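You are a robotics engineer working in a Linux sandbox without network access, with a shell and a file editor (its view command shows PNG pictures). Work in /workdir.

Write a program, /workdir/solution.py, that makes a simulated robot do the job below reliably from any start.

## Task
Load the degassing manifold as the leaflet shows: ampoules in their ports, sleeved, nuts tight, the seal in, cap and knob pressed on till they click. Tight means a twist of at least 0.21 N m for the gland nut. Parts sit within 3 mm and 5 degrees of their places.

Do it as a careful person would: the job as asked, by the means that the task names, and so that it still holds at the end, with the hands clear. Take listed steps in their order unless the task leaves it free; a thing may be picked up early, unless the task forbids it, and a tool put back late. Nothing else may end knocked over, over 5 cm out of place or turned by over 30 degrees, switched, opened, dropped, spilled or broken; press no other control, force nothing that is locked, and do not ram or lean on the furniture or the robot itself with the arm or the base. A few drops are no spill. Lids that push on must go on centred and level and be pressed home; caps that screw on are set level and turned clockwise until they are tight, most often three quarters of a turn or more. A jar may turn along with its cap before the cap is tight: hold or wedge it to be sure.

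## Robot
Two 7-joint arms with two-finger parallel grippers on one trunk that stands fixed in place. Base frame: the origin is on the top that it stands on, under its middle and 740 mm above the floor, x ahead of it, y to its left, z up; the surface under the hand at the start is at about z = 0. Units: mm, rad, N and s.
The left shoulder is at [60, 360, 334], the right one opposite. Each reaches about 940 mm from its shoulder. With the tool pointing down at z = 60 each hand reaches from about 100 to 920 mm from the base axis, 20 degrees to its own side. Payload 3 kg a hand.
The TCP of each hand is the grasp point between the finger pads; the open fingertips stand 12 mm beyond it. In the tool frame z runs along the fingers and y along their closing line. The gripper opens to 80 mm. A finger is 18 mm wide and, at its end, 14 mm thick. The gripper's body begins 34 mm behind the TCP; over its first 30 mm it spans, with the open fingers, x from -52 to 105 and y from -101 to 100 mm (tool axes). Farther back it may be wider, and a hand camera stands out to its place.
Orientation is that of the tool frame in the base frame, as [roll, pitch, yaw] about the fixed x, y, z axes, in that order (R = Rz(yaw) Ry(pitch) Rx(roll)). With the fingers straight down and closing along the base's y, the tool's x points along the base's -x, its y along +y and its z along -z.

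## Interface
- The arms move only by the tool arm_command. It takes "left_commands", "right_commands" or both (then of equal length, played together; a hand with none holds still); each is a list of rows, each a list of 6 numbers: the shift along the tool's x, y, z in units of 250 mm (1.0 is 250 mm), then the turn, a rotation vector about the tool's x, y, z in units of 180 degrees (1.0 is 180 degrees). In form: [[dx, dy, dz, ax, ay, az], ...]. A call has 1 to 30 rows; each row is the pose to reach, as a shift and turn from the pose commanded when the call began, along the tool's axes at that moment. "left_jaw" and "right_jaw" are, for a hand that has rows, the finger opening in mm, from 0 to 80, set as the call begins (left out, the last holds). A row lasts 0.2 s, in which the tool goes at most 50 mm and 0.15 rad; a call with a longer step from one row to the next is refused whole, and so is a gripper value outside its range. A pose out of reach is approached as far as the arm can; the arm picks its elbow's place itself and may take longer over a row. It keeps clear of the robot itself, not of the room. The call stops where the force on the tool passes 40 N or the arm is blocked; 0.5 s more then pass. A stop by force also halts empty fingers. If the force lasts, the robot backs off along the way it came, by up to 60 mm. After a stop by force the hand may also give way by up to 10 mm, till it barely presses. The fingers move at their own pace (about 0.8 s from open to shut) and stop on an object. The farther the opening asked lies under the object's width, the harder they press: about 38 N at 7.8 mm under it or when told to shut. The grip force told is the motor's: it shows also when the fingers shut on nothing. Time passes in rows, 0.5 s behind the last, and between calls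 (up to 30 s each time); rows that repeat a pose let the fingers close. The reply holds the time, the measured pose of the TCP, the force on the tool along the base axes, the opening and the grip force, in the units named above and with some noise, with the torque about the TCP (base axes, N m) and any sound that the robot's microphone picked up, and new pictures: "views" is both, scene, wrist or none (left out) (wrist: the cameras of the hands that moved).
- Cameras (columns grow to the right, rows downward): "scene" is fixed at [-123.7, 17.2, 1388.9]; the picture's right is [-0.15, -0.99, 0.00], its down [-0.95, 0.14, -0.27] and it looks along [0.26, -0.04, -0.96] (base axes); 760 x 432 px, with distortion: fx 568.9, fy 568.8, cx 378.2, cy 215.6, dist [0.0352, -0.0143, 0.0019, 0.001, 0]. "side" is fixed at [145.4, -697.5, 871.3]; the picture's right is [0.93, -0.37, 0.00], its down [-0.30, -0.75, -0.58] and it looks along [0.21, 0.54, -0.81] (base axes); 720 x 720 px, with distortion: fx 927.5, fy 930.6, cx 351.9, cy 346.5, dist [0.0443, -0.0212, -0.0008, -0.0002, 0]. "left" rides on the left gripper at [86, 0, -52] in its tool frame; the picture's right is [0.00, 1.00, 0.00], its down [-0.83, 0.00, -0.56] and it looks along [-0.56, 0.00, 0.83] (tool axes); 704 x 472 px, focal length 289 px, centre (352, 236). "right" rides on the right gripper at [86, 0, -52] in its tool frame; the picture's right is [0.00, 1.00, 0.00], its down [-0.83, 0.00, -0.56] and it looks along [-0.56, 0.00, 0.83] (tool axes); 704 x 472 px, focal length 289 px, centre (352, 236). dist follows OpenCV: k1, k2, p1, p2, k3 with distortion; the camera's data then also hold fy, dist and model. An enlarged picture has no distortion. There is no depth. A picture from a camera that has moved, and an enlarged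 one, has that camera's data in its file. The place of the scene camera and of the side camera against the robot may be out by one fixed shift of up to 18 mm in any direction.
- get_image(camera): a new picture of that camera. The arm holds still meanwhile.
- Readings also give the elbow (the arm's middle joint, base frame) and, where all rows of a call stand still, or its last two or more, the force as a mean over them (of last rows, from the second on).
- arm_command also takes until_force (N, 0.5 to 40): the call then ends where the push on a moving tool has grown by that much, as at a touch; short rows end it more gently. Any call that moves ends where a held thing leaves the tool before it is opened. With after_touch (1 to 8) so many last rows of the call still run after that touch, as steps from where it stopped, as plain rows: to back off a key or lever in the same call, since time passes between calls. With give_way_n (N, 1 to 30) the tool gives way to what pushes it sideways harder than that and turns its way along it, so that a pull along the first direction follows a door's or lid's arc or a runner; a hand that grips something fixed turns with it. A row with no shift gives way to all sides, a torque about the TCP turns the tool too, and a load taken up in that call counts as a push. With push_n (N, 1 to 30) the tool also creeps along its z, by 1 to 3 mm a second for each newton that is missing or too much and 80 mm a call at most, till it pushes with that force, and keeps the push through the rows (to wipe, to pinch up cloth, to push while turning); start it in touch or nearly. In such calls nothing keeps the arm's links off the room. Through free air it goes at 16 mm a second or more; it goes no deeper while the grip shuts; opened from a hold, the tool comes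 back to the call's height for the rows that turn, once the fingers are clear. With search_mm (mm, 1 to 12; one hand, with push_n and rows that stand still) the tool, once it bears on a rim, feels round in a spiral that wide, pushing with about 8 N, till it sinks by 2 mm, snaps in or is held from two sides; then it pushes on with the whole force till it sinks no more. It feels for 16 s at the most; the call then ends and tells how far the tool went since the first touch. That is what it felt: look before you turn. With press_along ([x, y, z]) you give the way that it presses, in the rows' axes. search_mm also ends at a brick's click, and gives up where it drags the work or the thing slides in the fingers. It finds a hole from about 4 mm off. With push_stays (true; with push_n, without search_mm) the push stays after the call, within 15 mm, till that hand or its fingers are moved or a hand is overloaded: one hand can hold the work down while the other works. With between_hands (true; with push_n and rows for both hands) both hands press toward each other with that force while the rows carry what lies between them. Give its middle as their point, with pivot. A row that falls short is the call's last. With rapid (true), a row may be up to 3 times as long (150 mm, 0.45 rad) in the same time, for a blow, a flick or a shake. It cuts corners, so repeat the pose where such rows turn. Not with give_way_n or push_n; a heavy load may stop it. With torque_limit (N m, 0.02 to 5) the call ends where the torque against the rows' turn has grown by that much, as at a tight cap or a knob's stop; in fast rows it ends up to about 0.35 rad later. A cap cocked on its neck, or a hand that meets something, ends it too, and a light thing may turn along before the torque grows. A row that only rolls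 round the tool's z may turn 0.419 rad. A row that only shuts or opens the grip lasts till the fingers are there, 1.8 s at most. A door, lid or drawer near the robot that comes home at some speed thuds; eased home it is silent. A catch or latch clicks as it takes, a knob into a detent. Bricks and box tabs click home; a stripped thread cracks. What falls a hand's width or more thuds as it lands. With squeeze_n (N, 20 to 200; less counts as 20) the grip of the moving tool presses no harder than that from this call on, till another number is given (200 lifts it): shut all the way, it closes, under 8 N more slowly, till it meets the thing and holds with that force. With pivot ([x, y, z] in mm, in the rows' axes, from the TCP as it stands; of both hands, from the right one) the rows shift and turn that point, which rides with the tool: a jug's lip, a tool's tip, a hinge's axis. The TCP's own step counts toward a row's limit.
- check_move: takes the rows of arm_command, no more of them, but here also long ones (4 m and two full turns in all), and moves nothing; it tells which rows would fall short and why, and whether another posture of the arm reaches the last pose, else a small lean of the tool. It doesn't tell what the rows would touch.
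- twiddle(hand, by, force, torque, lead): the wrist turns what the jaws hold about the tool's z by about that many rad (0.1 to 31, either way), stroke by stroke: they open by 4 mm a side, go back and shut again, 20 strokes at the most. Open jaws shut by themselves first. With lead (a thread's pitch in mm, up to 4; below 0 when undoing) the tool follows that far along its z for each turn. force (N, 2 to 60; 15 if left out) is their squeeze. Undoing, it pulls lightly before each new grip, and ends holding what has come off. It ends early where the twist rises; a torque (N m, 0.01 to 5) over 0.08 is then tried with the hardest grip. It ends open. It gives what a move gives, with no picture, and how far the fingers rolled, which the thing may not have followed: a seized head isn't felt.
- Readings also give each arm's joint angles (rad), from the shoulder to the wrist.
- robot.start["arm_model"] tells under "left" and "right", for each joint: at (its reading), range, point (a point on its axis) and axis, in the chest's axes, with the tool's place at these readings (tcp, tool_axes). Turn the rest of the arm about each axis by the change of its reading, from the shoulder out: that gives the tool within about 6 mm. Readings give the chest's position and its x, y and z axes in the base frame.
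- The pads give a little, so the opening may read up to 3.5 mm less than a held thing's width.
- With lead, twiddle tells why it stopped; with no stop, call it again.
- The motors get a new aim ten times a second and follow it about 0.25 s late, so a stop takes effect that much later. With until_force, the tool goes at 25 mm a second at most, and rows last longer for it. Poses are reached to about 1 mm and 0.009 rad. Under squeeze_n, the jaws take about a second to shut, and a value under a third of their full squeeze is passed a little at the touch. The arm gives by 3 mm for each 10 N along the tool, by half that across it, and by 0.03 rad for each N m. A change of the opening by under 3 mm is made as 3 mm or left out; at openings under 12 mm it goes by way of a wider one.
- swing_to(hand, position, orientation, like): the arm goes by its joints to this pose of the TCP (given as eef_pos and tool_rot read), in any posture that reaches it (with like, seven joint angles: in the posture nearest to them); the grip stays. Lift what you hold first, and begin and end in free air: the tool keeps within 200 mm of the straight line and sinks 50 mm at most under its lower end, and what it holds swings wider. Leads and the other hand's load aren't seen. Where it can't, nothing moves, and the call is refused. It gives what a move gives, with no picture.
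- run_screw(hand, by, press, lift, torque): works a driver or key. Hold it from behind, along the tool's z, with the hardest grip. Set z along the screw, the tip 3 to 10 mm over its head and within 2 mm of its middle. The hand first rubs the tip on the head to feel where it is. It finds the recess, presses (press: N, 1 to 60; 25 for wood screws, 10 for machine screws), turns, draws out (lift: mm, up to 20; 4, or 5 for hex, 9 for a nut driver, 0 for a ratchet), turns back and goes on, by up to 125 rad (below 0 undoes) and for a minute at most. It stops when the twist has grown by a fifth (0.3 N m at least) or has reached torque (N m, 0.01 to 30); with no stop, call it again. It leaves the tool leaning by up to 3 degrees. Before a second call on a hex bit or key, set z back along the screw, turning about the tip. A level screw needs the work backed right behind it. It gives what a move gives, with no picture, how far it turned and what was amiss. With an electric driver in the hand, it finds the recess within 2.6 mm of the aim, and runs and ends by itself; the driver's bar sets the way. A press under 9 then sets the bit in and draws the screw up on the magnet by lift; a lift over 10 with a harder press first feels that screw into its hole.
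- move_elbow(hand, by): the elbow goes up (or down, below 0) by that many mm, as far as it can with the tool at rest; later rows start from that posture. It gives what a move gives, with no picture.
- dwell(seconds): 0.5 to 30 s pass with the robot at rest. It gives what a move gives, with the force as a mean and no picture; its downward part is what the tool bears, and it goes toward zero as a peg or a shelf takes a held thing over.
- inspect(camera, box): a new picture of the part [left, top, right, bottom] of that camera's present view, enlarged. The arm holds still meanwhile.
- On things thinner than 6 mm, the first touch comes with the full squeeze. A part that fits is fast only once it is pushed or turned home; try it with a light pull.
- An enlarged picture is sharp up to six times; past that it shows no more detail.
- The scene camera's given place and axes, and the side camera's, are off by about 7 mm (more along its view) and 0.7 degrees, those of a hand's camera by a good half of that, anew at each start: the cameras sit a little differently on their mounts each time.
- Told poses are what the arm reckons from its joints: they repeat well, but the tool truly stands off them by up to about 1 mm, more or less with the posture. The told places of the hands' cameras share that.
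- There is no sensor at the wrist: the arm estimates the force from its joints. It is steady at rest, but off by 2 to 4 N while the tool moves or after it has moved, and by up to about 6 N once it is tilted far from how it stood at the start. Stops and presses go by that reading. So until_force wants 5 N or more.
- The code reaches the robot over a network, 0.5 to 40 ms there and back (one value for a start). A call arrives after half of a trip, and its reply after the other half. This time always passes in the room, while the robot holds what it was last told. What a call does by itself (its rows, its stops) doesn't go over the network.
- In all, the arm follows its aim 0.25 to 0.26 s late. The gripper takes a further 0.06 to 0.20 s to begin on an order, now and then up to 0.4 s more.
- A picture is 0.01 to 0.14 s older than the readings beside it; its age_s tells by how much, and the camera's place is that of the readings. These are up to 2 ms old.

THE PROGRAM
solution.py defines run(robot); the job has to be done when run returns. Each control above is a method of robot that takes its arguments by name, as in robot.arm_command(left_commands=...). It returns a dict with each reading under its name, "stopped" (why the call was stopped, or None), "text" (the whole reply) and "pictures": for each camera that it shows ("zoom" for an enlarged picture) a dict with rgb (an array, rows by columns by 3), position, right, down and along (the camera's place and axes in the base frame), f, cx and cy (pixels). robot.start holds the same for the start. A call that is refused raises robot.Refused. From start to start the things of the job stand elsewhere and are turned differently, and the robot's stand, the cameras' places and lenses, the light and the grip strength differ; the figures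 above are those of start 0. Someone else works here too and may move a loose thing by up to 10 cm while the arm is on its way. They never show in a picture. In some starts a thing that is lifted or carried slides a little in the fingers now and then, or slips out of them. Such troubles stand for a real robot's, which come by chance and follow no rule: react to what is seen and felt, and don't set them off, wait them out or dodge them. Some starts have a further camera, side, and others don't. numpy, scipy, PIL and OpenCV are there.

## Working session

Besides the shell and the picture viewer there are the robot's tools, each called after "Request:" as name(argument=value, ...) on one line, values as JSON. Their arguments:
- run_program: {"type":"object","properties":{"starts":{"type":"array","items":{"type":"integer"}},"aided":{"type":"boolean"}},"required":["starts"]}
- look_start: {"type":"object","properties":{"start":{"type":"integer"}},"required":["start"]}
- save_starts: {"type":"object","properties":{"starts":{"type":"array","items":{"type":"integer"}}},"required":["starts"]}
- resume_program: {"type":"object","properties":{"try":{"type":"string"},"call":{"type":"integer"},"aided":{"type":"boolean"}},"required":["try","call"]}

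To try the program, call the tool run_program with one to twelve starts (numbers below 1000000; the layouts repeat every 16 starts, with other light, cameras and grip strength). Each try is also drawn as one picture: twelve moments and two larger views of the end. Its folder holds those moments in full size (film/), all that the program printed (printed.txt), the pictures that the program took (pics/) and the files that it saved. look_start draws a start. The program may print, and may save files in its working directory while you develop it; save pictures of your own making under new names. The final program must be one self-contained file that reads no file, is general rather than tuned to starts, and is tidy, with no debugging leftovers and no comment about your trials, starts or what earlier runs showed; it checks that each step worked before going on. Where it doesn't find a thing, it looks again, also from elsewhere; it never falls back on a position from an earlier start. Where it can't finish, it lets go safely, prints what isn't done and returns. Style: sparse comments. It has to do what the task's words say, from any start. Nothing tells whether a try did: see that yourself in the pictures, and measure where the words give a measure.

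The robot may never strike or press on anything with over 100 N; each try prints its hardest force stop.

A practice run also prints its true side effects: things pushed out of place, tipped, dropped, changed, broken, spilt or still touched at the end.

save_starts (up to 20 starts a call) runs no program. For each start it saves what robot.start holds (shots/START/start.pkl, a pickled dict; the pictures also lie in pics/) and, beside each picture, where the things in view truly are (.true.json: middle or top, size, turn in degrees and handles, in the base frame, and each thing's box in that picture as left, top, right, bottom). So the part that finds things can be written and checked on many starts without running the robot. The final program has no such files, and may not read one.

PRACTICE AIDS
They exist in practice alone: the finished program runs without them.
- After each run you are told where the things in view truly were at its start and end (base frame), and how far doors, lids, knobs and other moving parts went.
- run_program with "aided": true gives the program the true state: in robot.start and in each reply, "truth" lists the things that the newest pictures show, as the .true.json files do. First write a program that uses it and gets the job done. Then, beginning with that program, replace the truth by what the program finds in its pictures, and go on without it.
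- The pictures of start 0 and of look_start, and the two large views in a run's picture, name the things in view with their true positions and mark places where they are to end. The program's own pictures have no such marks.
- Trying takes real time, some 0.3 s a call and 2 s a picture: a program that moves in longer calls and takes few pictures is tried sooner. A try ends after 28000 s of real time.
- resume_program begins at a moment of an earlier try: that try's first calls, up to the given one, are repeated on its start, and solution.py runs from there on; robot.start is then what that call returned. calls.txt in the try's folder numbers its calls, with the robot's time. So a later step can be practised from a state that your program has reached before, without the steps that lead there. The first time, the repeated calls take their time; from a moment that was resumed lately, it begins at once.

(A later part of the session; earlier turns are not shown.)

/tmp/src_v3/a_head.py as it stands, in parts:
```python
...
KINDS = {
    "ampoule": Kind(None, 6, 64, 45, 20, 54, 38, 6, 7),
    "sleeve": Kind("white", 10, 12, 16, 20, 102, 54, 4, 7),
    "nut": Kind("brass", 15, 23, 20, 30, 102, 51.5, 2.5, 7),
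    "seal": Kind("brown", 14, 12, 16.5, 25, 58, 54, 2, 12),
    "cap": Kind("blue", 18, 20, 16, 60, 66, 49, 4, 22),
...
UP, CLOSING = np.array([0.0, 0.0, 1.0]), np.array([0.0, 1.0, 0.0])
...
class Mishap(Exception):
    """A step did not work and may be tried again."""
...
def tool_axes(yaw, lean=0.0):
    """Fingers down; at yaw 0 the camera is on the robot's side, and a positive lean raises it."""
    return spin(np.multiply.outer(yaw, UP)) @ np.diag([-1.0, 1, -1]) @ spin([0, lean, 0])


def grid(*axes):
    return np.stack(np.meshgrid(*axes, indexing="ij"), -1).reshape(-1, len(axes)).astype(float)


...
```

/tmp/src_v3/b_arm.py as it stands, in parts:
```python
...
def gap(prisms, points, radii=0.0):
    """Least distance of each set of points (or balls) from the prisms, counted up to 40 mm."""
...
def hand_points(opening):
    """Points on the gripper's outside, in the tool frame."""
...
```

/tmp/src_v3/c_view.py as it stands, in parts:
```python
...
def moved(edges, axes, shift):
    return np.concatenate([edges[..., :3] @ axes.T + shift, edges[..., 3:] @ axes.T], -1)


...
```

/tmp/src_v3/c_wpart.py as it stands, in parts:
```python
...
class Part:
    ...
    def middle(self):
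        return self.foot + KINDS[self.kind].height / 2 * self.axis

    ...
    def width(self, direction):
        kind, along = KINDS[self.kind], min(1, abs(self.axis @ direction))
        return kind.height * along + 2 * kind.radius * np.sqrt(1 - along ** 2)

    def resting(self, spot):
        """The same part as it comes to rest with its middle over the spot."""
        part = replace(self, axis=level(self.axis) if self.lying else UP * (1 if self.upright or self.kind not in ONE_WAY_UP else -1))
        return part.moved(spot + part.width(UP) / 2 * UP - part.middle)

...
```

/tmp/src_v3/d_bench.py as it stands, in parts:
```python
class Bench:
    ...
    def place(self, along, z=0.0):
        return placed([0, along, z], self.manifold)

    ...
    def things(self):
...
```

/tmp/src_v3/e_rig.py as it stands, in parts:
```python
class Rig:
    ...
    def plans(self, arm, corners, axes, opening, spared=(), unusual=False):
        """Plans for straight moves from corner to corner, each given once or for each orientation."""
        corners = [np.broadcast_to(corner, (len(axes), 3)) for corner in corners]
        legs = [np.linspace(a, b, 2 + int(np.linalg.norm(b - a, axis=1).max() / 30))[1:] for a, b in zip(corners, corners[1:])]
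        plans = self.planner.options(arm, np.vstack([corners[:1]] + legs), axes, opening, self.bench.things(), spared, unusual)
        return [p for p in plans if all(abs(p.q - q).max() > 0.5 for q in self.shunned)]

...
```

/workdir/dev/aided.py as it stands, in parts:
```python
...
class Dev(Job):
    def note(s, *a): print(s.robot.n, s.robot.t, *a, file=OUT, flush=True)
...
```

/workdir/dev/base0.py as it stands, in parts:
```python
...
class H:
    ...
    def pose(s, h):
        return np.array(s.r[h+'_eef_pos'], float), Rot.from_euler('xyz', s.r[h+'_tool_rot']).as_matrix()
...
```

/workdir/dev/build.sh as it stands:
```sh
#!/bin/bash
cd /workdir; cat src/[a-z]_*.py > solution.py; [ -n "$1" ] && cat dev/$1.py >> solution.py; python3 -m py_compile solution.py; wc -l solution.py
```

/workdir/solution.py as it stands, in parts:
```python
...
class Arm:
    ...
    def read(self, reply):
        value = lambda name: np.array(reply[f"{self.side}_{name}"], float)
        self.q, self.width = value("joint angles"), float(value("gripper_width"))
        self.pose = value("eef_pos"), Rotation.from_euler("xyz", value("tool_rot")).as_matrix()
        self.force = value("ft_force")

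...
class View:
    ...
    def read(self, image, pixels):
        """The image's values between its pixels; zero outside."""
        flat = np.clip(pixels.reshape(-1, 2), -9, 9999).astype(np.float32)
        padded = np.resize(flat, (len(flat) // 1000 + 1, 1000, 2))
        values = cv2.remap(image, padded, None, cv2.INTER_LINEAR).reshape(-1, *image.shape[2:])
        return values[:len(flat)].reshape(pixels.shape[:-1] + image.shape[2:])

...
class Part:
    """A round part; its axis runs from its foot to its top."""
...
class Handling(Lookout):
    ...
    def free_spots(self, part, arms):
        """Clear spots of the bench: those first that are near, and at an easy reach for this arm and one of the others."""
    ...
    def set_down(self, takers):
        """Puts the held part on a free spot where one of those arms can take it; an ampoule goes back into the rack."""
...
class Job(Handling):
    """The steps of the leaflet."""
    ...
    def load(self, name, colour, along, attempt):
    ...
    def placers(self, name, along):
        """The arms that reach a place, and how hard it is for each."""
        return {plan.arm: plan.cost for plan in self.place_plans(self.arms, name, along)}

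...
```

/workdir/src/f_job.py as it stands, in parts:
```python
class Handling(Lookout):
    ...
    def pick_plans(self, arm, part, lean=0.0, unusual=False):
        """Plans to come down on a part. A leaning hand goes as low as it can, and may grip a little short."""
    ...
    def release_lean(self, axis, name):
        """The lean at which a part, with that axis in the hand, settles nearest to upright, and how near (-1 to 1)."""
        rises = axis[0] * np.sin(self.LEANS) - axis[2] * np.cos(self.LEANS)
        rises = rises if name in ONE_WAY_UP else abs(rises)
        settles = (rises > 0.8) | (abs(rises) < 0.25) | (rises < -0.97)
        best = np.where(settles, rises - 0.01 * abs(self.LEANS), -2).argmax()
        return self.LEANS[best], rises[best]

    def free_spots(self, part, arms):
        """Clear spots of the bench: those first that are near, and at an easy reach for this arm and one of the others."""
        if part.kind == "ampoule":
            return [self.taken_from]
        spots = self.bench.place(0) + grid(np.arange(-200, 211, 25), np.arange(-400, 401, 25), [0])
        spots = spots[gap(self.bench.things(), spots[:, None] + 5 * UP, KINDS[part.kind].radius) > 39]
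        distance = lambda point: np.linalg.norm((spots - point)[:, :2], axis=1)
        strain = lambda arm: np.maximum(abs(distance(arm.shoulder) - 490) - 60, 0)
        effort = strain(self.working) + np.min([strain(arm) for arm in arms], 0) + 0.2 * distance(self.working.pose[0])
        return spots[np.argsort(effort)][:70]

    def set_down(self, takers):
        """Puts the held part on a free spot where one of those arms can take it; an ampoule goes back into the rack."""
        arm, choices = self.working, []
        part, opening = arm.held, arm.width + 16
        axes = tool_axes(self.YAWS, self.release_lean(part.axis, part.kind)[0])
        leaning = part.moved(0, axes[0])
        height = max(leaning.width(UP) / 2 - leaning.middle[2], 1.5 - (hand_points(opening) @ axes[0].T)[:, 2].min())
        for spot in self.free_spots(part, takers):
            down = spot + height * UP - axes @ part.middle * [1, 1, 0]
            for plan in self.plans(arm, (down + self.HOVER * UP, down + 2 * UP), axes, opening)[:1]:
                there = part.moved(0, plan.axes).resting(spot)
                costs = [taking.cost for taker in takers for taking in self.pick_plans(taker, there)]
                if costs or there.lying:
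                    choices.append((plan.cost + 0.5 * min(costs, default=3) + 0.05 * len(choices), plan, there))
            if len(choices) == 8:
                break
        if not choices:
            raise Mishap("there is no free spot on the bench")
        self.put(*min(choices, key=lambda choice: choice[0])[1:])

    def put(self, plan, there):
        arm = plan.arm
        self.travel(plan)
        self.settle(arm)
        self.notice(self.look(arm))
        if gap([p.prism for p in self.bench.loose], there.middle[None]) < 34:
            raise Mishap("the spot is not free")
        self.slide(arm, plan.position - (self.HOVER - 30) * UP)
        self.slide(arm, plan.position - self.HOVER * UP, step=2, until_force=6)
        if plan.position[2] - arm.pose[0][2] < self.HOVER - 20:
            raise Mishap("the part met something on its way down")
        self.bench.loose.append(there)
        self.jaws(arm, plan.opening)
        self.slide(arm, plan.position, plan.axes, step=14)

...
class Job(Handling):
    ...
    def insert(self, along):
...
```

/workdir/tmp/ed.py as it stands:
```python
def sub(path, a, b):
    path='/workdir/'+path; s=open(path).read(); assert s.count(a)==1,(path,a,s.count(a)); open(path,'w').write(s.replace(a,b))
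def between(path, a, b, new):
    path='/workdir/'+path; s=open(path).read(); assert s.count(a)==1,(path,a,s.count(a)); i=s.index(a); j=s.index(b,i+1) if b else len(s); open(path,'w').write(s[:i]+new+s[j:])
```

```bash
cd /workdir && cp -r src /tmp/src_v4 && cat > tmp/rep66.py <<'EOF'
import sys,pickle,types,time,os,numpy as np
os.makedirs('/tmp/rep',exist_ok=True); os.chdir('/tmp/rep')
G={}; exec(compile(open('/workdir/solution.py').read(),'solution.py','exec'),G); g=types.SimpleNamespace(**G)
L=pickle.load(open('/workdir/runs/044_start66/log.pkl','rb'))
e=L[-1]; print(e['n'],e['by'],e['held'])
class R: start=pickle.load(open('/workdir/shots/2/start.pkl','rb')); Refused=Exception; n=t=0
j=g.Job(R); b=j.bench; b.manifold,b.rack,b.leaflet=e['fix']; b.loose=[g.Part(*p) for p in e['loose']]
print(b.loose)
arm=j.arms[0]; j.working=arm; arm.held=g.Part(*e['held']); arm.width=26.1
e0=L[-2]; arm.q=e0['q']; arm.pose=arm.aim=e0['pose']; j.arms[1].q=j.arms[1].parking.q; j.taken_from=np.array([152.5,437.3,0])
pl=j.placers('seal',155); print(pl)
j.put=lambda plan,there: print('PUT',plan,there)
print(len(j.free_spots(arm.held,pl)), np.round(j.free_spots(arm.held,pl)[:,:2]).astype(int).tolist())
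t=time.time(); j.set_down(pl); print(time.time()-t)
EOF
python3 tmp/rep66.py 2>&1 | tail -12
```

```text
169 put ('seal', 'brown', array([-8.13,  0.  , 15.51]), array([ 0.78, -0.  , -0.62]))
[<yellow ampoule [355.4  87.3   0. ] [0. 0. 1.]>, <green ampoule [355.4 129.2   0. ] [0. 0. 1.]>, <blue ampoule [355.3 171.4   0. ] [0. 0. 1.]>, <brass nut [ 370.9 -186.4    0. ] [0. 0. 1.]>, <red ampoule [356.6 213.8   0. ] [0. 0. 1.]>, <white sleeve [360.6 471.4   0. ] [0. 0. 1.]>, <brass nut [ 435.2 -124.4    0. ] [0. 0. 1.]>, <blue cap [ 435.9 -225.1    0. ] [0. 0. 1.]>, <brass nut [ 199.5 -110.2    0. ] [0. 0. 1.]>, <brass nut [411.  -50.6   0. ] [0. 0. 1.]>, <orange knob [ 360.9 -101.     0. ] [0. 0. 1.]>, <white sleeve [ 285.9 -100.1    0. ] [0. 0. 1.]>, <white sleeve [136.5 123.8   0. ] [0. 0. 1.]>, <white sleeve [135.9 -25.1   0. ] [0. 0. 1.]>]
{right: np.float64(1.2726285911137394)}
70 [[111, 50], [86, 50], [86, 75], [36, 50], [61, 50], [61, 75], [36, 75], [86, 25], [36, 25], [61, 25], [36, 0], [61, 0], [36, -25], [61, -25], [36, -50], [61, -50], [61, 100], [36, 100], [86, -75], [36, -75], [61, -75], [61, 125], [36, 125], [111, -100], [86, -100], [36, -100], [61, -100], [61, 150], [36, 150], [286, -175], [86, 175], [61, 175], [36, 175], [111, -125], [261, -175], [86, -125], [36, -125], [61, -125], [236, -175], [111, 200], [136, -150], [86, 200], [61, 200], [36, 200], [111, -150], [86, -150], [286, -200], [36, -150], [61, -150], [161, -175], [261, -200], [136, -175], [236, -200], [111, -175], [111, 225], [86, -175], [311, -225], [211, -200], [36, -175], [61, -175], [86, 225], [61, 225], [36, 225], [186, -200], [286, -225], [161, -200], [261, -225], [336, -250], [136, -200], [111, -200]]
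Traceback (most recent call last):
  File "/workdir/tmp/rep66.py", line 14, in <module>
    t=time.time(); j.set_down(pl); print(time.time()-t)
                   ~~~~~~~~~~^^^^
  File "solution.py", line 1322, in set_down
    raise Mishap("there is no free spot on the bench")
Mishap: there is no free spot on the bench
```

View /workdir/shots/2/pics/000_scene.png

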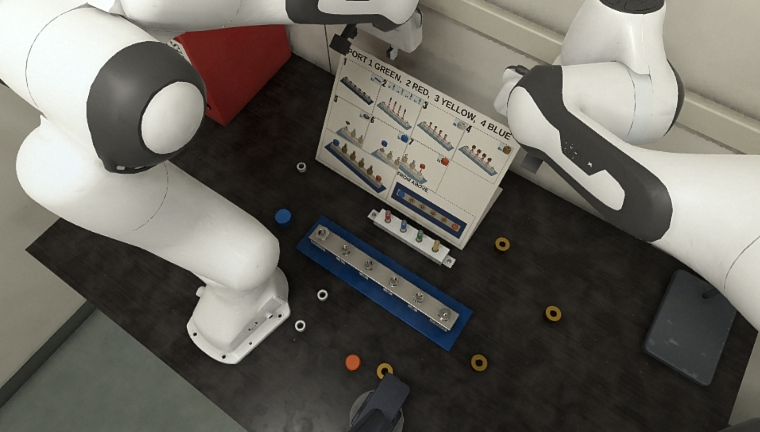

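```bash
cd /workdir && cat > tmp/e1.py <<'EOF'
import sys; sys.path.insert(0,'/workdir/tmp')
from ed import *
between('src/f_job.py','    def free_spots(self','    def put(self','''    def free_spots(self, part, arms):
        """Clear spots of the bench: those first that are near, and at an easy reach for this arm and one of the others."""
        if part.kind == "ampoule":
            return [self.taken_from]
        spots = self.bench.place(0) + grid(np.arange(-200, 261, 25), np.arange(-425, 426, 25), [0])
        spots = spots[gap(self.bench.things() + self.planner.trunk, spots[:, None] + 5 * UP, KINDS[part.kind].radius) > 39]
        distance = lambda point: np.linalg.norm((spots - point)[:, :2], axis=1)
        strain = lambda arm: np.maximum(abs(distance(arm.shoulder) - 490) - 60, 0)
        effort = strain(self.working) + np.min([strain(arm) for arm in arms], 0) + 0.2 * distance(self.working.pose[0])
        return [*spots[np.argsort(effort)], self.taken_from]

    def set_down(self, takers):
        """Puts the held part on a free spot, if may be where one of those arms can take it. An ampoule goes back into the rack."""
        arm, choices, served = self.working, [], 0
        part, opening = arm.held, arm.width + 16
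        axes = tool_axes(self.YAWS, self.release_lean(part.axis, part.kind)[0])
        leaning = part.moved(0, axes[0])
        height = max(leaning.width(UP) / 2 - leaning.middle[2], 1.5 - (hand_points(opening) @ axes[0].T)[:, 2].min())
        for rank, spot in enumerate(self.free_spots(part, takers)):
            down = spot + height * UP - axes @ part.middle * [1, 1, 0]
            for plan in self.plans(arm, (down + self.HOVER * UP, down + 2 * UP), axes, opening)[:1]:
                there = part.moved(0, plan.axes).resting(spot)
                costs = [taking.cost for taker in takers for taking in self.pick_plans(taker, there)] + [3] * there.lying
                choices.append((plan.cost + 0.5 * min(costs, default=50) + 0.05 * served, plan, there))
                served += bool(costs)
            if served == 8 or served and rank > 70:
                break
        if not choices:
            raise Mishap("there is no free spot on the bench")
        self.put(*min(choices, key=lambda choice: choice[0])[1:])

''')
EOF
python3 tmp/e1.py && bash dev/build.sh log && python3 tmp/rep66.py 2>&1 | tail -4 | cut -c1-900
```

```text
1643 solution.py
  File "/workdir/tmp/rep66.py", line 13, in <module>
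    print(len(j.free_spots(arm.held,pl)), np.round(j.free_spots(arm.held,pl)[:,:2]).astype(int).tolist())
                                                   ~~~~~~~~~~~~~~~~~~~~~~~~~^^^^^^
TypeError: list indices must be integers or slices, not tuple
```

```bash
cd /workdir && sed -i 's/np.round(j.free_spots(arm.held,pl)\[:,:2\])/np.round(np.array(j.free_spots(arm.held,pl))[:,:2])/' tmp/rep66.py && python3 tmp/rep66.py 2>&1 | tail -3 | cut -c1-1500
```

```text
    costs = [taking.cost for taker in takers for taking in self.pick_plans(taker, there)] + [3] * there.lying
                                                                                            ~~~~^~~~~~~~~~~~~
TypeError: can't multiply sequence by non-int of type 'numpy.bool'
```

```bash
cd /workdir && python3 - <<'EOF'
import sys; sys.path.insert(0,'/workdir/tmp')
from ed import *
sub('src/f_job.py','''for taking in self.pick_plans(taker, there)] + [3] * there.lying
                choices.append((plan.cost + 0.5 * min(costs, default=50) + 0.05 * served, plan, there))
                served += bool(costs)''','''for taking in self.pick_plans(taker, there)]
                choices.append((plan.cost + 0.5 * min(costs, default=3 if there.lying else 50) + 0.05 * served, plan, there))
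                served += bool(costs or there.lying)''')
EOF
bash dev/build.sh log && python3 tmp/rep66.py 2>&1 | tail -3 | cut -c1-1500
```

```text
1643 solution.py
151 [[486, -50], [486, -75], [111, 50], [86, 75], [61, 100], [36, 100], [86, -75], [61, 125], [36, 125], [111, -100], [86, -100], [36, -100], [61, -100], [61, 150], [36, 150], [286, -175], [86, 175], [61, 175], [36, 175], [111, -125], [261, -175], [86, -125], [36, -125], [61, -125], [236, -175], [111, 200], [136, -150], [86, 200], [61, 200], [36, 200], [111, -150], [86, -150], [286, -200], [36, -150], [61, -150], [161, -175], [261, -200], [136, -175], [236, -200], [111, -175], [86, -175], [311, -225], [211, -200], [36, -175], [61, -175], [186, -200], [286, -225], [161, -200], [261, -225], [336, -250], [136, -200], [111, -200], [236, -225], [311, -250], [86, -200], [36, -200], [61, -200], [211, -225], [361, -275], [286, -250], [186, -225], [336, -275], [261, -250], [161, -225], [311, -275], [236, -250], [136, -225], [311, 400], [286, -275], [211, -250], [261, -275], [186, -250], [311, 425], [461, 525], [286, 425], [236, -275], [436, 525], [411, 525], [486, 525], [261, 425], [436, 550], [286, 450], [211, -275], [461, 550], [411, 550], [236, 425], [261, 450], [286, 475], [436, 575], [386, 550], [486, 550], [411, 575], [211, 425], [236, 450], [361, 550], [261, 475], [286, 500], [386, 575], [461, 575], [311, 525], [336, 550], [211, 450], [236, 475], [361, 575], [261, 500], [286, 525], [311, 550], [486, 575], [336, 575], [186, 450], [211, 475], [236, 500], [261, 525], [286, 550], [311, 575], [186, 475], [211, 500], [236, 525], [261, 550], [286, 575], [186, 500], [211, 525], [236, 5
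PUT <left cost 1.0 at [486. -57.  71.] z [ 0.    0.78 -0.62] y [ 1. -0.  0.] open 42.1> <brown seal [485.9 -50.1   0. ] [0. 0. 1.]>
5.544776201248169
```

```bash
cd /workdir && for d in runs/044_start*; do echo == $d; grep -B3 -A1 FORCE $d/out.txt | cut -c1-420; done | head -70
```

```text
== runs/044_start106
== runs/044_start63
== runs/044_start64
336 440.1 w 29.3 1 -0.31 25.4
337 442.2 w 30.5 2 -0.04 27.8
338 443.1 w 29.8 2 0.16 23.6
339 FORCE arm_command ['stopped in row 2 (left hand): the force on the tool passed its limit at 40 N (the readings are from after the stop); the commanded pose is now the measured one'] [286.3 -18.6  72.2] [ 0.8   0.26  0.2   2.58 -0.17  0.31 -1.79] [-2.3 -0.3  2.3] goal 0
339 444.1 arm_command ['stopped in row 2 (left hand): the force on the tool passed its limit a']
== runs/044_start65
== runs/044_start66
== runs/044_start71
370 505.7 w 29.3 0 -0.13 30.8
371 506.7 w 29.3 0 -0.06 31.0
372 507.6 w 29.6 0 0.44 31.0
377 FORCE arm_command ['stopped in row 2 (right hand): the force on the tool passed its limit at 40 N (the readings are from after the stop); the commanded pose is now the measured one'] [ 336.1 -168.9   71.4] [ 0.14  0.07  0.41  2.91 -0.15  0.17 -2.74] [-0.3 -0.1 -1.1] goal 0
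377 514.9 arm_command ['stopped in row 2 (right hand): the force on the tool passed its limit ']
== runs/044_start77
205 241.8   swing True right [391. -58. 161.] [ 0.71  0.01  0.03  2.57 -0.    0.56 -0.96]
206 243.3   swing True right [336.  93. 148.] [ 1.02  0.24 -0.    2.29 -0.    0.61 -0.81]
209 245.2 aim <brass nut [-0.4  0.2 19.8] [ 0. -0. -1.]> [0.1  0.69 0.11] [-0.52  0.11  0.16]
212 FORCE arm_command ['stopped in row 5 (right hand): the force on the tool passed its limit at 40 N (the readings are from after the stop); the commanded pose is now the measured one'] [336.7  92.8  71.4] [ 1.02  0.41  0.    2.28 -0.    0.44 -0.81] [-1.3 -0.4  0.4] goal 0
212 251.3 arm_command ['stopped in row 5 (right hand): the force on the tool passed its limit ']
--
308 394.7 w 30.2 1 0.29 29.5
309 396.3 w 29.9 1 0.14 28.8
310 397.2 w 30.2 1 0.38 30.1
311 FORCE arm_command ['stopped in row 2 (left hand): the force on the tool passed its limit at 40 N (the readings are from after the stop); the commanded pose is now the measured one'] [335.3  31.7  72.1] [ 0.89  0.23 -0.01  2.62  0.02  0.29 -1.12] [ 2.6 -1.1 -0.4] goal 0
311 398.2 arm_command ['stopped in row 2 (left hand): the force on the tool passed its limit a']
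== runs/044_start78
449 628.7 w 29.8 1 -0.15 23.7
450 629.6 w 30.6 2 0.41 26.4
451 631.1 w 29.3 2 -0.01 22.4
452 FORCE arm_command ['stopped in row 2 (right hand): the force on the tool passed its limit at 40 N (the readings are from after the stop); the commanded pose is now the measured one'] [ 335.8 -169.7   72.3] [ 0.2   0.07  0.36  2.91 -0.16  0.17 -0.92] [-1.1  1.1 -2. ] goal 0
452 632.1 arm_command ['stopped in row 2 (right hand): the force on the tool passed its limit ']
```

```bash
cd /workdir && ls runs/044_start64; grep -il "hardest" runs/044_start64/* 2>/dev/null; grep -h "339\b" runs/044_start64/calls.txt | cut -c1-300; grep -rh -o "stops so far[^\"]\{0,120\}" runs/04[04]_start*/ --include=*.txt | sort | uniq -c | head
```

```text
calls.txt
film
film.png
log.pkl
out.txt
pics
printed.txt
solution.py
263 339.7 s arm_command
339 444.1 s arm_command
```

```bash
cd /workdir && cat src/c_view.py; cat src/[a-z]_*.py | awk 'length>120' | wc -l; cat src/[a-z]_*.py | awk 'length>130' | wc -l; which black ruff pyflakes flake8 autopep8; python3 -c "import pyflakes" 
```

```text
# Hue and its spread in degrees, and the least saturation.
HUES = {"blue": (215, 22, 0.3), "green": (140, 35, 0.25), "yellow": (47, 14, 0.3), "brass": (46, 18, 0.2),
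        "orange": (19, 13, 0.35), "red": (355, 16, 0.35), "brown": (5, 24, 0.16)}


def ramp(value, low, high):
    return np.clip((value - low) / (high - low), 0, 1)


def colour_cast(picture):
    """The colour that white things have in a picture of the whole bench."""
    pixels = np.reshape(picture["rgb"], (-1, 3)).astype(float)
    pixels = pixels[pixels.max(1) < 250]
    white = np.median(pixels[pixels.min(1) > np.percentile(pixels.min(1), 85)], axis=0)
    return white / white.mean()


class View:
    """A hand camera's picture, and where it was taken from."""

    def __init__(self, picture, arm):
        raw = np.asarray(picture["rgb"], np.float32)
        self.rgb = cv2.GaussianBlur(np.float32(np.minimum(raw / arm.cast, 255 / arm.cast.max())), (0, 0), 0.7)
        self.glare = np.float32(raw.min(2) > 222)
        self.f, self.centre = picture["f"], np.array([picture["cx"], picture["cy"]]) - 0.5
        self.arm, self.tool, self.opening = arm, arm.pose, arm.width
        self.correct(arm.mount)
        self.clear = cv2.erode(1 - self.cover(self.fingers(), 1), np.ones((5, 5)), borderValue=0)
        self.maps = {}

    def correct(self, mount):
        """Takes in the camera's error on its mount: a shift and a turn."""
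        tcp, axes = self.tool
        self.position = tcp + axes @ (CAMERA_PLACE + mount[:3])
        self.axes = spin(mount[3:]) @ CAMERA_AXES @ axes.T

    def depth(self, points):
        return (points - self.position) @ self.axes[2]

    def scale(self, points):
        """Pixels to a millimetre."""
        return self.f / np.maximum(self.depth(points), 30)

    def shows_well(self, points, scale=0.55):
        steepness = unit(self.position - points)[..., 2]
        return (self.scale(points) * steepness > scale) & (steepness > 0.45) & (self.read(self.clear, self.project(points)) > 0.9)

    def project(self, points):
        local = (points - self.position) @ self.axes.T
        return self.f * local[..., :2] / np.maximum(local[..., 2:], 1) + self.centre

    def read(self, image, pixels):
        """The image's values between its pixels; zero outside."""
        flat = np.clip(pixels.reshape(-1, 2), -9, 9999).astype(np.float32)
        padded = np.resize(flat, (len(flat) // 1000 + 1, 1000, 2))
        values = cv2.remap(image, padded, None, cv2.INTER_LINEAR).reshape(-1, *image.shape[2:])
        return values[:len(flat)].reshape(pixels.shape[:-1] + image.shape[2:])

    def colour(self, name):
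        """How much each pixel looks that colour, from 0 to 1."""
        if name not in self.maps:
            hue, saturation, value = cv2.split(cv2.cvtColor(self.rgb, cv2.COLOR_RGB2HSV))
            saturation = saturation * value / (value + 15)
            if name == "white":
                self.maps[name] = ramp(value / np.percentile(value, 97), 0.4, 0.6) * ramp(saturation, 0.35, 0.25)
            else:
                middle, spread, least = HUES[name]
                off = abs((hue - middle + 180) % 360 - 180)
                self.maps[name] = ramp(off, spread + 4, spread - 4) * ramp(saturation, least - 0.05, least + 0.1)
        return np.float32(self.maps[name])

    def cover(self, solids, margin=0):
        """The part of the picture that convex solids, given by their corners, take up."""
        mask = np.zeros(self.rgb.shape[:2], np.uint8)
        for corners in solids:
            depth = self.depth(corners)
            ahead, behind = corners[depth > 20], corners[depth <= 20]
            share = (20 - self.depth(behind)) / (self.depth(ahead)[:, None] - self.depth(behind))
            cut = behind + share[..., None] * (ahead[:, None] - behind)
            if len(ahead):
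                pixels = self.project(np.vstack([ahead, cut.reshape(-1, 3)]))
                cv2.fillConvexPoly(mask, cv2.convexHull(np.int32(np.round(pixels))), 1)
        return cv2.dilate(mask, np.ones((2 * margin + 1,) * 2)).astype(np.float32)

    def fingers(self):
        half, (tcp, axes) = self.opening / 2, self.tool
        tip = grid([-9.5, 9.5], [half - 1, half + 15], [13, -10])
        root = np.vstack([tip[1::2], grid([-13, 13], [half + 8, half + 34], [-36])])
        solids = [part * [1, side, 1] for part in (tip, root) for side in (-1, 1)] + [grid([-28, 28], [-104, 104], [-33, -40])]
        return [corners @ axes.T + tcp for corners in solids]

    def hide(self, solids):
        self.clear = self.clear * (1 - self.cover(solids, 2))

    def unhidden(self, edges, solids=()):
        return edges[self.read(self.clear * (1 - self.cover(solids, 2)), self.project(edges[:, :3])) > 0.9]

    def across(self, edges):
        """Where edge points lie in the picture, and the direction across each edge there."""
        pixels = self.project(edges[..., :3])
        along = unit(self.project(edges[..., :3] + 0.05 * edges[..., 3:]) - pixels + 1e-9)
        return pixels, along[..., ::-1] * [-1, 1]

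    def slopes(self, colour):
        if ("slopes", colour) not in self.maps:
            tone = cv2.GaussianBlur(4 * self.colour(colour), (0, 0), 1) if colour else np.sqrt(self.rgb + 10)
            self.maps["slopes", colour] = [np.atleast_3d(cv2.Sobel(tone, -1, k, 1 - k, scale=1 / 8)) for k in (1, 0)]
        return self.maps["slopes", colour]

    def contrast(self, pixels, normals, colour=None):
        """How sharply the picture changes along the normals, beyond what it changes across them.

        With a colour, only edges count that lead out of that colour."""
        dx, dy = (self.read(slope, pixels) for slope in self.slopes(colour))
        nx, ny = normals[..., :1], normals[..., 1:]
        along = -(dx * nx + dy * ny)[..., 0] if colour else np.linalg.norm(dx * nx + dy * ny, axis=-1)
        return np.maximum(along - np.linalg.norm(dx * ny - dy * nx, axis=-1), 0)

    def edge_maps(self):
        """For each of eight directions, how clear an edge across it lies at or beside each pixel."""
        if "edges" not in self.maps:
            dx, dy = self.slopes(None)
            xx, xy, yy = (dx * dx).sum(2), (dx * dy).sum(2), (dy * dy).sum(2)
            directions = np.float32(ring(1, 0, count=16)[:8])
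            along = [abs(xx * c * c + 2 * xy * c * s + yy * s * s) ** 0.5 for c, s, _ in directions]
            self.maps["edges"] = np.zeros((8, *xx.shape), np.float32)
            for k, (c, s, _) in enumerate(directions):
                beside = [cv2.warpAffine(along[k], np.c_[np.eye(2), [side * c, side * s]], xx.shape[::-1]) for side in (-1, 1)]
                ridge = ramp(along[k] - along[k - 4], 0.15, 0.6) * (along[k] >= np.maximum(*beside))
                self.maps["edges"][k] = cv2.dilate(ridge, None)
        return self.maps["edges"]

    def support(self, edges, shifts):
        """For the edges shifted by each of the shifts: whether each point is on an edge (1), off (-1) or hidden (0)."""
        maps, normals = self.edge_maps(), self.across(edges)[1]
        direction = np.round(np.arctan2(normals[:, 1], normals[:, 0]) * 8 / np.pi).astype(int) % 8
        x, y = np.clip(np.round(self.project(edges[:, :3] + shifts[:, None])), 0, np.array(maps.shape[:0:-1]) - 1).astype(int).T
        return ((2 * maps[direction[:, None], y, x] - 1) * self.clear[y, x]).T

    def nearest_edges(self, edges, reach, colour):
        """For each edge point, the clearest edge within reach (mm) of it: its pixel, normal and weight."""
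        pixels, normals = self.across(edges)
        steps = np.linspace(-1, 1, 41)
        offsets = np.maximum(reach * self.scale(edges[:, :3]), 2)[:, None] * steps
        profile = self.contrast(pixels[:, None] + offsets[..., None] * normals[:, None], normals[:, None], colour)
        peak = (profile[:, 1:-1] >= profile[:, :-2]) & (profile[:, 1:-1] > profile[:, 2:])
        merit = peak * np.sqrt(profile[:, 1:-1]) * (1 - 0.6 * steps[1:-1] ** 2)
        best = merit.argmax(1) + 1
        near = np.exp(-((offsets - np.take_along_axis(offsets, best[:, None], 1)) / 0.8) ** 2) * profile ** 2 + 1e-12
        offset = (near * offsets).sum(1) / near.sum(1)
        return pixels + offset[:, None] * normals, normals, ramp(merit.max(1), 0.25, 0.8)


def fit_edges(views, model, values, prior, leeway, reaches, colour=None):
    """Adjusts values, which lie within about leeway of prior, until the edges model(view, values) are on edges in the views.

    Gives the values and the share of the edges that was found."""
    values = np.array(values, float)
    for reach in reaches:
        found = [view.nearest_edges(model(view, values), reach, colour) for view in views]
        seen = np.concatenate([weight for _, _, weight in found])

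        def misses(values):
            points = ((view, model(view, values)[:, :3]) for view in views)
            return np.concatenate([((view.project(p) - pixels) * normals).sum(1) * view.depth(p) / view.f
                                   for (view, p), (pixels, normals, _) in zip(points, found)])

        slopes = np.transpose([misses(values + 0.01 * step) - misses(values) for step in np.diag(leeway)]) / 0.01
        miss, change, noise = misses(values), np.zeros(len(values)), 0.3 * reach
        for _ in range(6):
            weight = seen / (noise ** 2 + (miss + slopes @ change) ** 2) / 10
            change = -np.linalg.solve(slopes.T * weight @ slopes + np.eye(len(values)),
                                      slopes.T @ (weight * miss) + (values - prior) / leeway)
        values = values + change * leeway
    return values, np.mean(seen * (abs(misses(values)) < 0.6))


def line(a, b, step=4):
    """Points along a straight edge, each with its direction."""
    a, b = np.array(a, float), np.array(b, float)
    points = np.linspace(a, b, int(np.linalg.norm(b - a) / step) + 3)[1:-1]
    return np.c_[points, np.broadcast_to(unit(b - a), points.shape)]


def rim(radius, z, y=0.0, count=36):
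    return np.c_[ring(radius, z, y, count), np.cross(UP, ring(1, 0, 0, count))]


def frame(half_x, half_y, z, step=4):
    corners = np.array([[-1, -1, 1], [1, -1, 1], [1, 1, 1], [-1, 1, 1], [-1, -1, 1]]) * [half_x, half_y, z]
    return np.vstack([line(a, b, step) for a, b in zip(corners, corners[1:])])


def moved(edges, axes, shift):
    return np.concatenate([edges[..., :3] @ axes.T + shift, edges[..., 3:] @ axes.T], -1)


def find_pattern(views, pattern, xs, ys, yaws):
    """The pose on the bench at which points lie best on (or, with a weight below 0, off) their colours, and how well."""
    images = {(view, colour): np.dstack([view.colour(colour) * view.clear, view.clear])
              for view in views for colour, _, _ in pattern}

    def fit(poses):
        turns, total = spin(np.outer(poses[:, 2], UP)).transpose(0, 2, 1), 0
        for colour, points, weight in pattern:
            points = points @ turns + (poses * [1, 1, 0])[:, None]
            on, seen = sum(view.read(images[view, colour], view.project(points)) for view in views).mean(1).T
            total = total + weight * (on + 0.25 * (weight < 0)) / (seen + 0.25)
        return total

    poses = grid(xs, ys, yaws)
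    for step in (5, 2):
        poses = poses[fit(poses).argmax()] + grid(*[np.arange(-3, 4) * step] * 3) * [1, 1, 0.006]
    scores = fit(poses)
    return poses[scores.argmax()], scores.max()


39
8which: no black in (/usr/local/sbin:/usr/local/bin:/usr/sbin:/usr/bin:/sbin:/bin)
which: no ruff in (/usr/local/sbin:/usr/local/bin:/usr/sbin:/usr/bin:/sbin:/bin)
which: no pyflakes in (/usr/local/sbin:/usr/local/bin:/usr/sbin:/usr/bin:/sbin:/bin)
which: no flake8 in (/usr/local/sbin:/usr/local/bin:/usr/sbin:/usr/bin:/sbin:/bin)
which: no autopep8 in (/usr/local/sbin:/usr/local/bin:/usr/sbin:/usr/bin:/sbin:/bin)
Traceback (most recent call last):
  File "<string>", line 1, in <module>
    import pyflakes
ModuleNotFoundError: No module named 'pyflakes'
```

```bash
cd /workdir && cat > dev/build.sh <<'EOF'
#!/bin/bash
cd /workdir
if [ -n "$1" ]; then cat src/[a-z]_*.py dev/$1.py > solution.py; else cat src/[a-z]_*.py | grep -v "self\.note(" > solution.py; fi
python3 -m py_compile solution.py; wc -l solution.py
EOF
bash dev/build.sh; cat > tmp/lint.py <<'EOF'
import ast,re,collections
s=open('/workdir/solution.py').read(); t=ast.parse(s)
cnt=collections.Counter(re.findall(r'[A-Za-z_]\w*',s))
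for n in ast.walk(t):
    if isinstance(n,(ast.FunctionDef,ast.ClassDef)) and cnt[n.name]<2: print('unused def',n.name)
    if isinstance(n,ast.FunctionDef):
        st={x.id for x in ast.walk(n) if isinstance(x,ast.Name) and isinstance(x.ctx,ast.Store)}|{a.arg for a in n.args.args}
        ld={x.id for x in ast.walk(n) if isinstance(x,ast.Name) and isinstance(x.ctx,ast.Load)}
        for v in st-ld-{'_','self'}: print('unused var',n.name,v)
at=collections.Counter((x.attr) for x in ast.walk(t) if isinstance(x,ast.Attribute) and isinstance(x.ctx,ast.Load))
for a in {x.attr for x in ast.walk(t) if isinstance(x,ast.Attribute) and isinstance(x.ctx,ast.Store)}:
    if not at[a]: print('unused attr',a)
for n in t.body:
    if isinstance(n,ast.Assign):
        for x in ast.walk(n.targets[0]):
            if isinstance(x,ast.Name) and cnt[x.id]<2: print('unused const',x.id)
for i,l in enumerate(s.split('\n'),1):
    if len(l)>120: print(i,len(l),l)
EOF
python3 tmp/lint.py
```

```text
1583 solution.py
unused def run
unused var withdraw attempt
unused attr force
223 121             q = np.random.default_rng(0).uniform([-1.7, -0.3, 0, 1.5, -3, -0.5, 0], [1.7, 1.3, 1, 2.9, 3, 2, 0], (40, 7))
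250 138             self.trunk_corners += [grid([-100, 68], [y - 98, y + 98], [0, 30]), np.vstack([ring(70, 0, y), ring(70, 330, y)]) + [x, 0, 0]]
254 128         room, height = np.minimum(gap(things, points) - margins[0], gap(self.trunk, points)), points[..., 2].min(1) - margins[1]
403 130         return (self.scale(points) * steepness > scale) & (steepness > 0.45) & (self.read(self.clear, self.project(points)) > 0.9)
446 127         solids = [part * [1, side, 1] for part in (tip, root) for side in (-1, 1)] + [grid([-28, 28], [-104, 104], [-33, -40])]
485 127                 beside = [cv2.warpAffine(along[k], np.c_[np.eye(2), [side * c, side * s]], xx.shape[::-1]) for side in (-1, 1)]
494 128         x, y = np.clip(np.round(self.project(edges[:, :3] + shifts[:, None])), 0, np.array(maps.shape[:0:-1]) - 1).astype(int).T
512 125     """Adjusts values, which lie within about leeway of prior, until the edges model(view, values) are on edges in the views.
556 121     """The pose on the bench at which points lie best on (or, with a weight below 0, off) their colours, and how well."""
633 134         part = replace(self, axis=level(self.axis) if self.lying else UP * (1 if self.upright or self.kind not in ONE_WAY_UP else -1))
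641 123         """The edges that show from eye, spots on the part's faces, and the share of the view that each spot stands for."""
660 130         return moved(np.vstack(edges), axes, self.foot), spots[shares > 0] @ axes.T + self.foot, shares[shares > 0] / shares.sum()
672 122         scores = view.support(edges, shifts).sum(1) / (len(edges) / 2 + 50) + np.interp(tint, [0, 0.4, 1], [-0.9, 0, 0.2])
733 126         return next((p for p in self.fitted if p.kind == name and np.linalg.norm((p.foot - self.place(along))[:2]) < 9), None)
763 123         return self.fixtures() + beyond + [b for along in FITTINGS for b in self.at(along)] + [p.prism for p in self.loose]
774 121         plate = [("blue", border(43, 193, 10), 1), ("blue", border(58, 208, 0), -1), ("white", border(12, 170, 38), 0.5)]
779 126         rack, rack_fit = find_pattern(views, rack, x + np.arange(-200, 250, 8), y + np.arange(-200, 201, 8), yaw + yaws[3:-3])
782 127         leaflet, leaflet_fit = find_pattern(views, leaflet, x + np.arange(80, 350, 8), y + np.arange(-200, 201, 8), yaws[3:-3])
806 132             capped = any(p.kind in ("nut", "cap") and p is not part and np.linalg.norm((p.foot - part.foot)[:2]) < 9 for p in parts)
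811 126             edges.append(view.unhidden(moved(frame(half_x, half_y, top), spin(self.manifold[2] * UP), self.place(0)), hiding))
816 125         """How a camera sits on its hand, from views of the manifold taken round the tool's axis. Sets the manifold right."""
854 123             part = match(view, [part.turned(turn * UP) for turn in np.linspace(-0.2, 0.2, 7)], (-2, 2), (-2, 2), (0, 0))[0]
870 144         parts += [Part(name, colour, spot, axis) for name, colour in fallen if name not in ("ampoule", "seal") for axis in ring(1, 0, count=24)]
879 128         return [*self.trunk_corners, leaflet, *rack, block(self.manifold, 20, 180, 38), *(p.hull() for p in self.on_manifold())]
1030 127         legs = [np.linspace(a, b, 2 + int(np.linalg.norm(b - a, axis=1).max() / 30))[1:] for a, b in zip(corners, corners[1:])]
1031 127         plans = self.planner.options(arm, np.vstack([corners[:1]] + legs), axes, opening, self.bench.things(), spared, unusual)
1163 127         return [self.look(arm, grid(xs, y + arm.sign * np.array([-40, 470]), [0])) for xs in ((20, x + 30), (x - 30, x + 280))]
1237 138                 arm, grasp[widths == width] + [[self.HOVER * UP], [0 * UP]], axes[widths == width], width + slack, [part.prism], unusual)]
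1294 123         """Clear spots of the bench: those first that are near, and at an easy reach for this arm and one of the others."""
1298 123         spots = spots[gap(self.bench.things() + self.planner.trunk, spots[:, None] + 5 * UP, KINDS[part.kind].radius) > 39]
1305 131         """Puts the held part on a free spot, if may be where one of those arms can take it. An ampoule goes back into the rack."""
1316 125                 choices.append((plan.cost + 0.5 * min(costs, default=3 if there.lying else 50) + 0.05 * served, plan, there))
1340 122         """Plans for a part in a tight corner: the wide-open hand stands to one side and draws the part in as it shuts."""
1350 121                 plans += self.plans(arm, low[clear] + [[self.HOVER * UP], [0 * UP]], axes[clear], 80, [part.prism], True)
1369 133         near = [p for p in self.bench.loose if p is not part and np.linalg.norm(p.middle - part.middle) < 75 and p.kind != "ampoule"]
1403 121                 self.set_down(self.placers(held.kind, next(along for name, _, along in self.to_do if name == held.kind)))
1406 130             stuck = [p for p in self.bench.loose if p.kind != "ampoule" and not any(self.pick_plans(arm, p) for arm in self.arms)]
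1431 122                      self.plans(arm, path, tool_axes(self.YAWS), 2 * kind.radius + 10, self.bench.at(along), unusual)[:1]]
```

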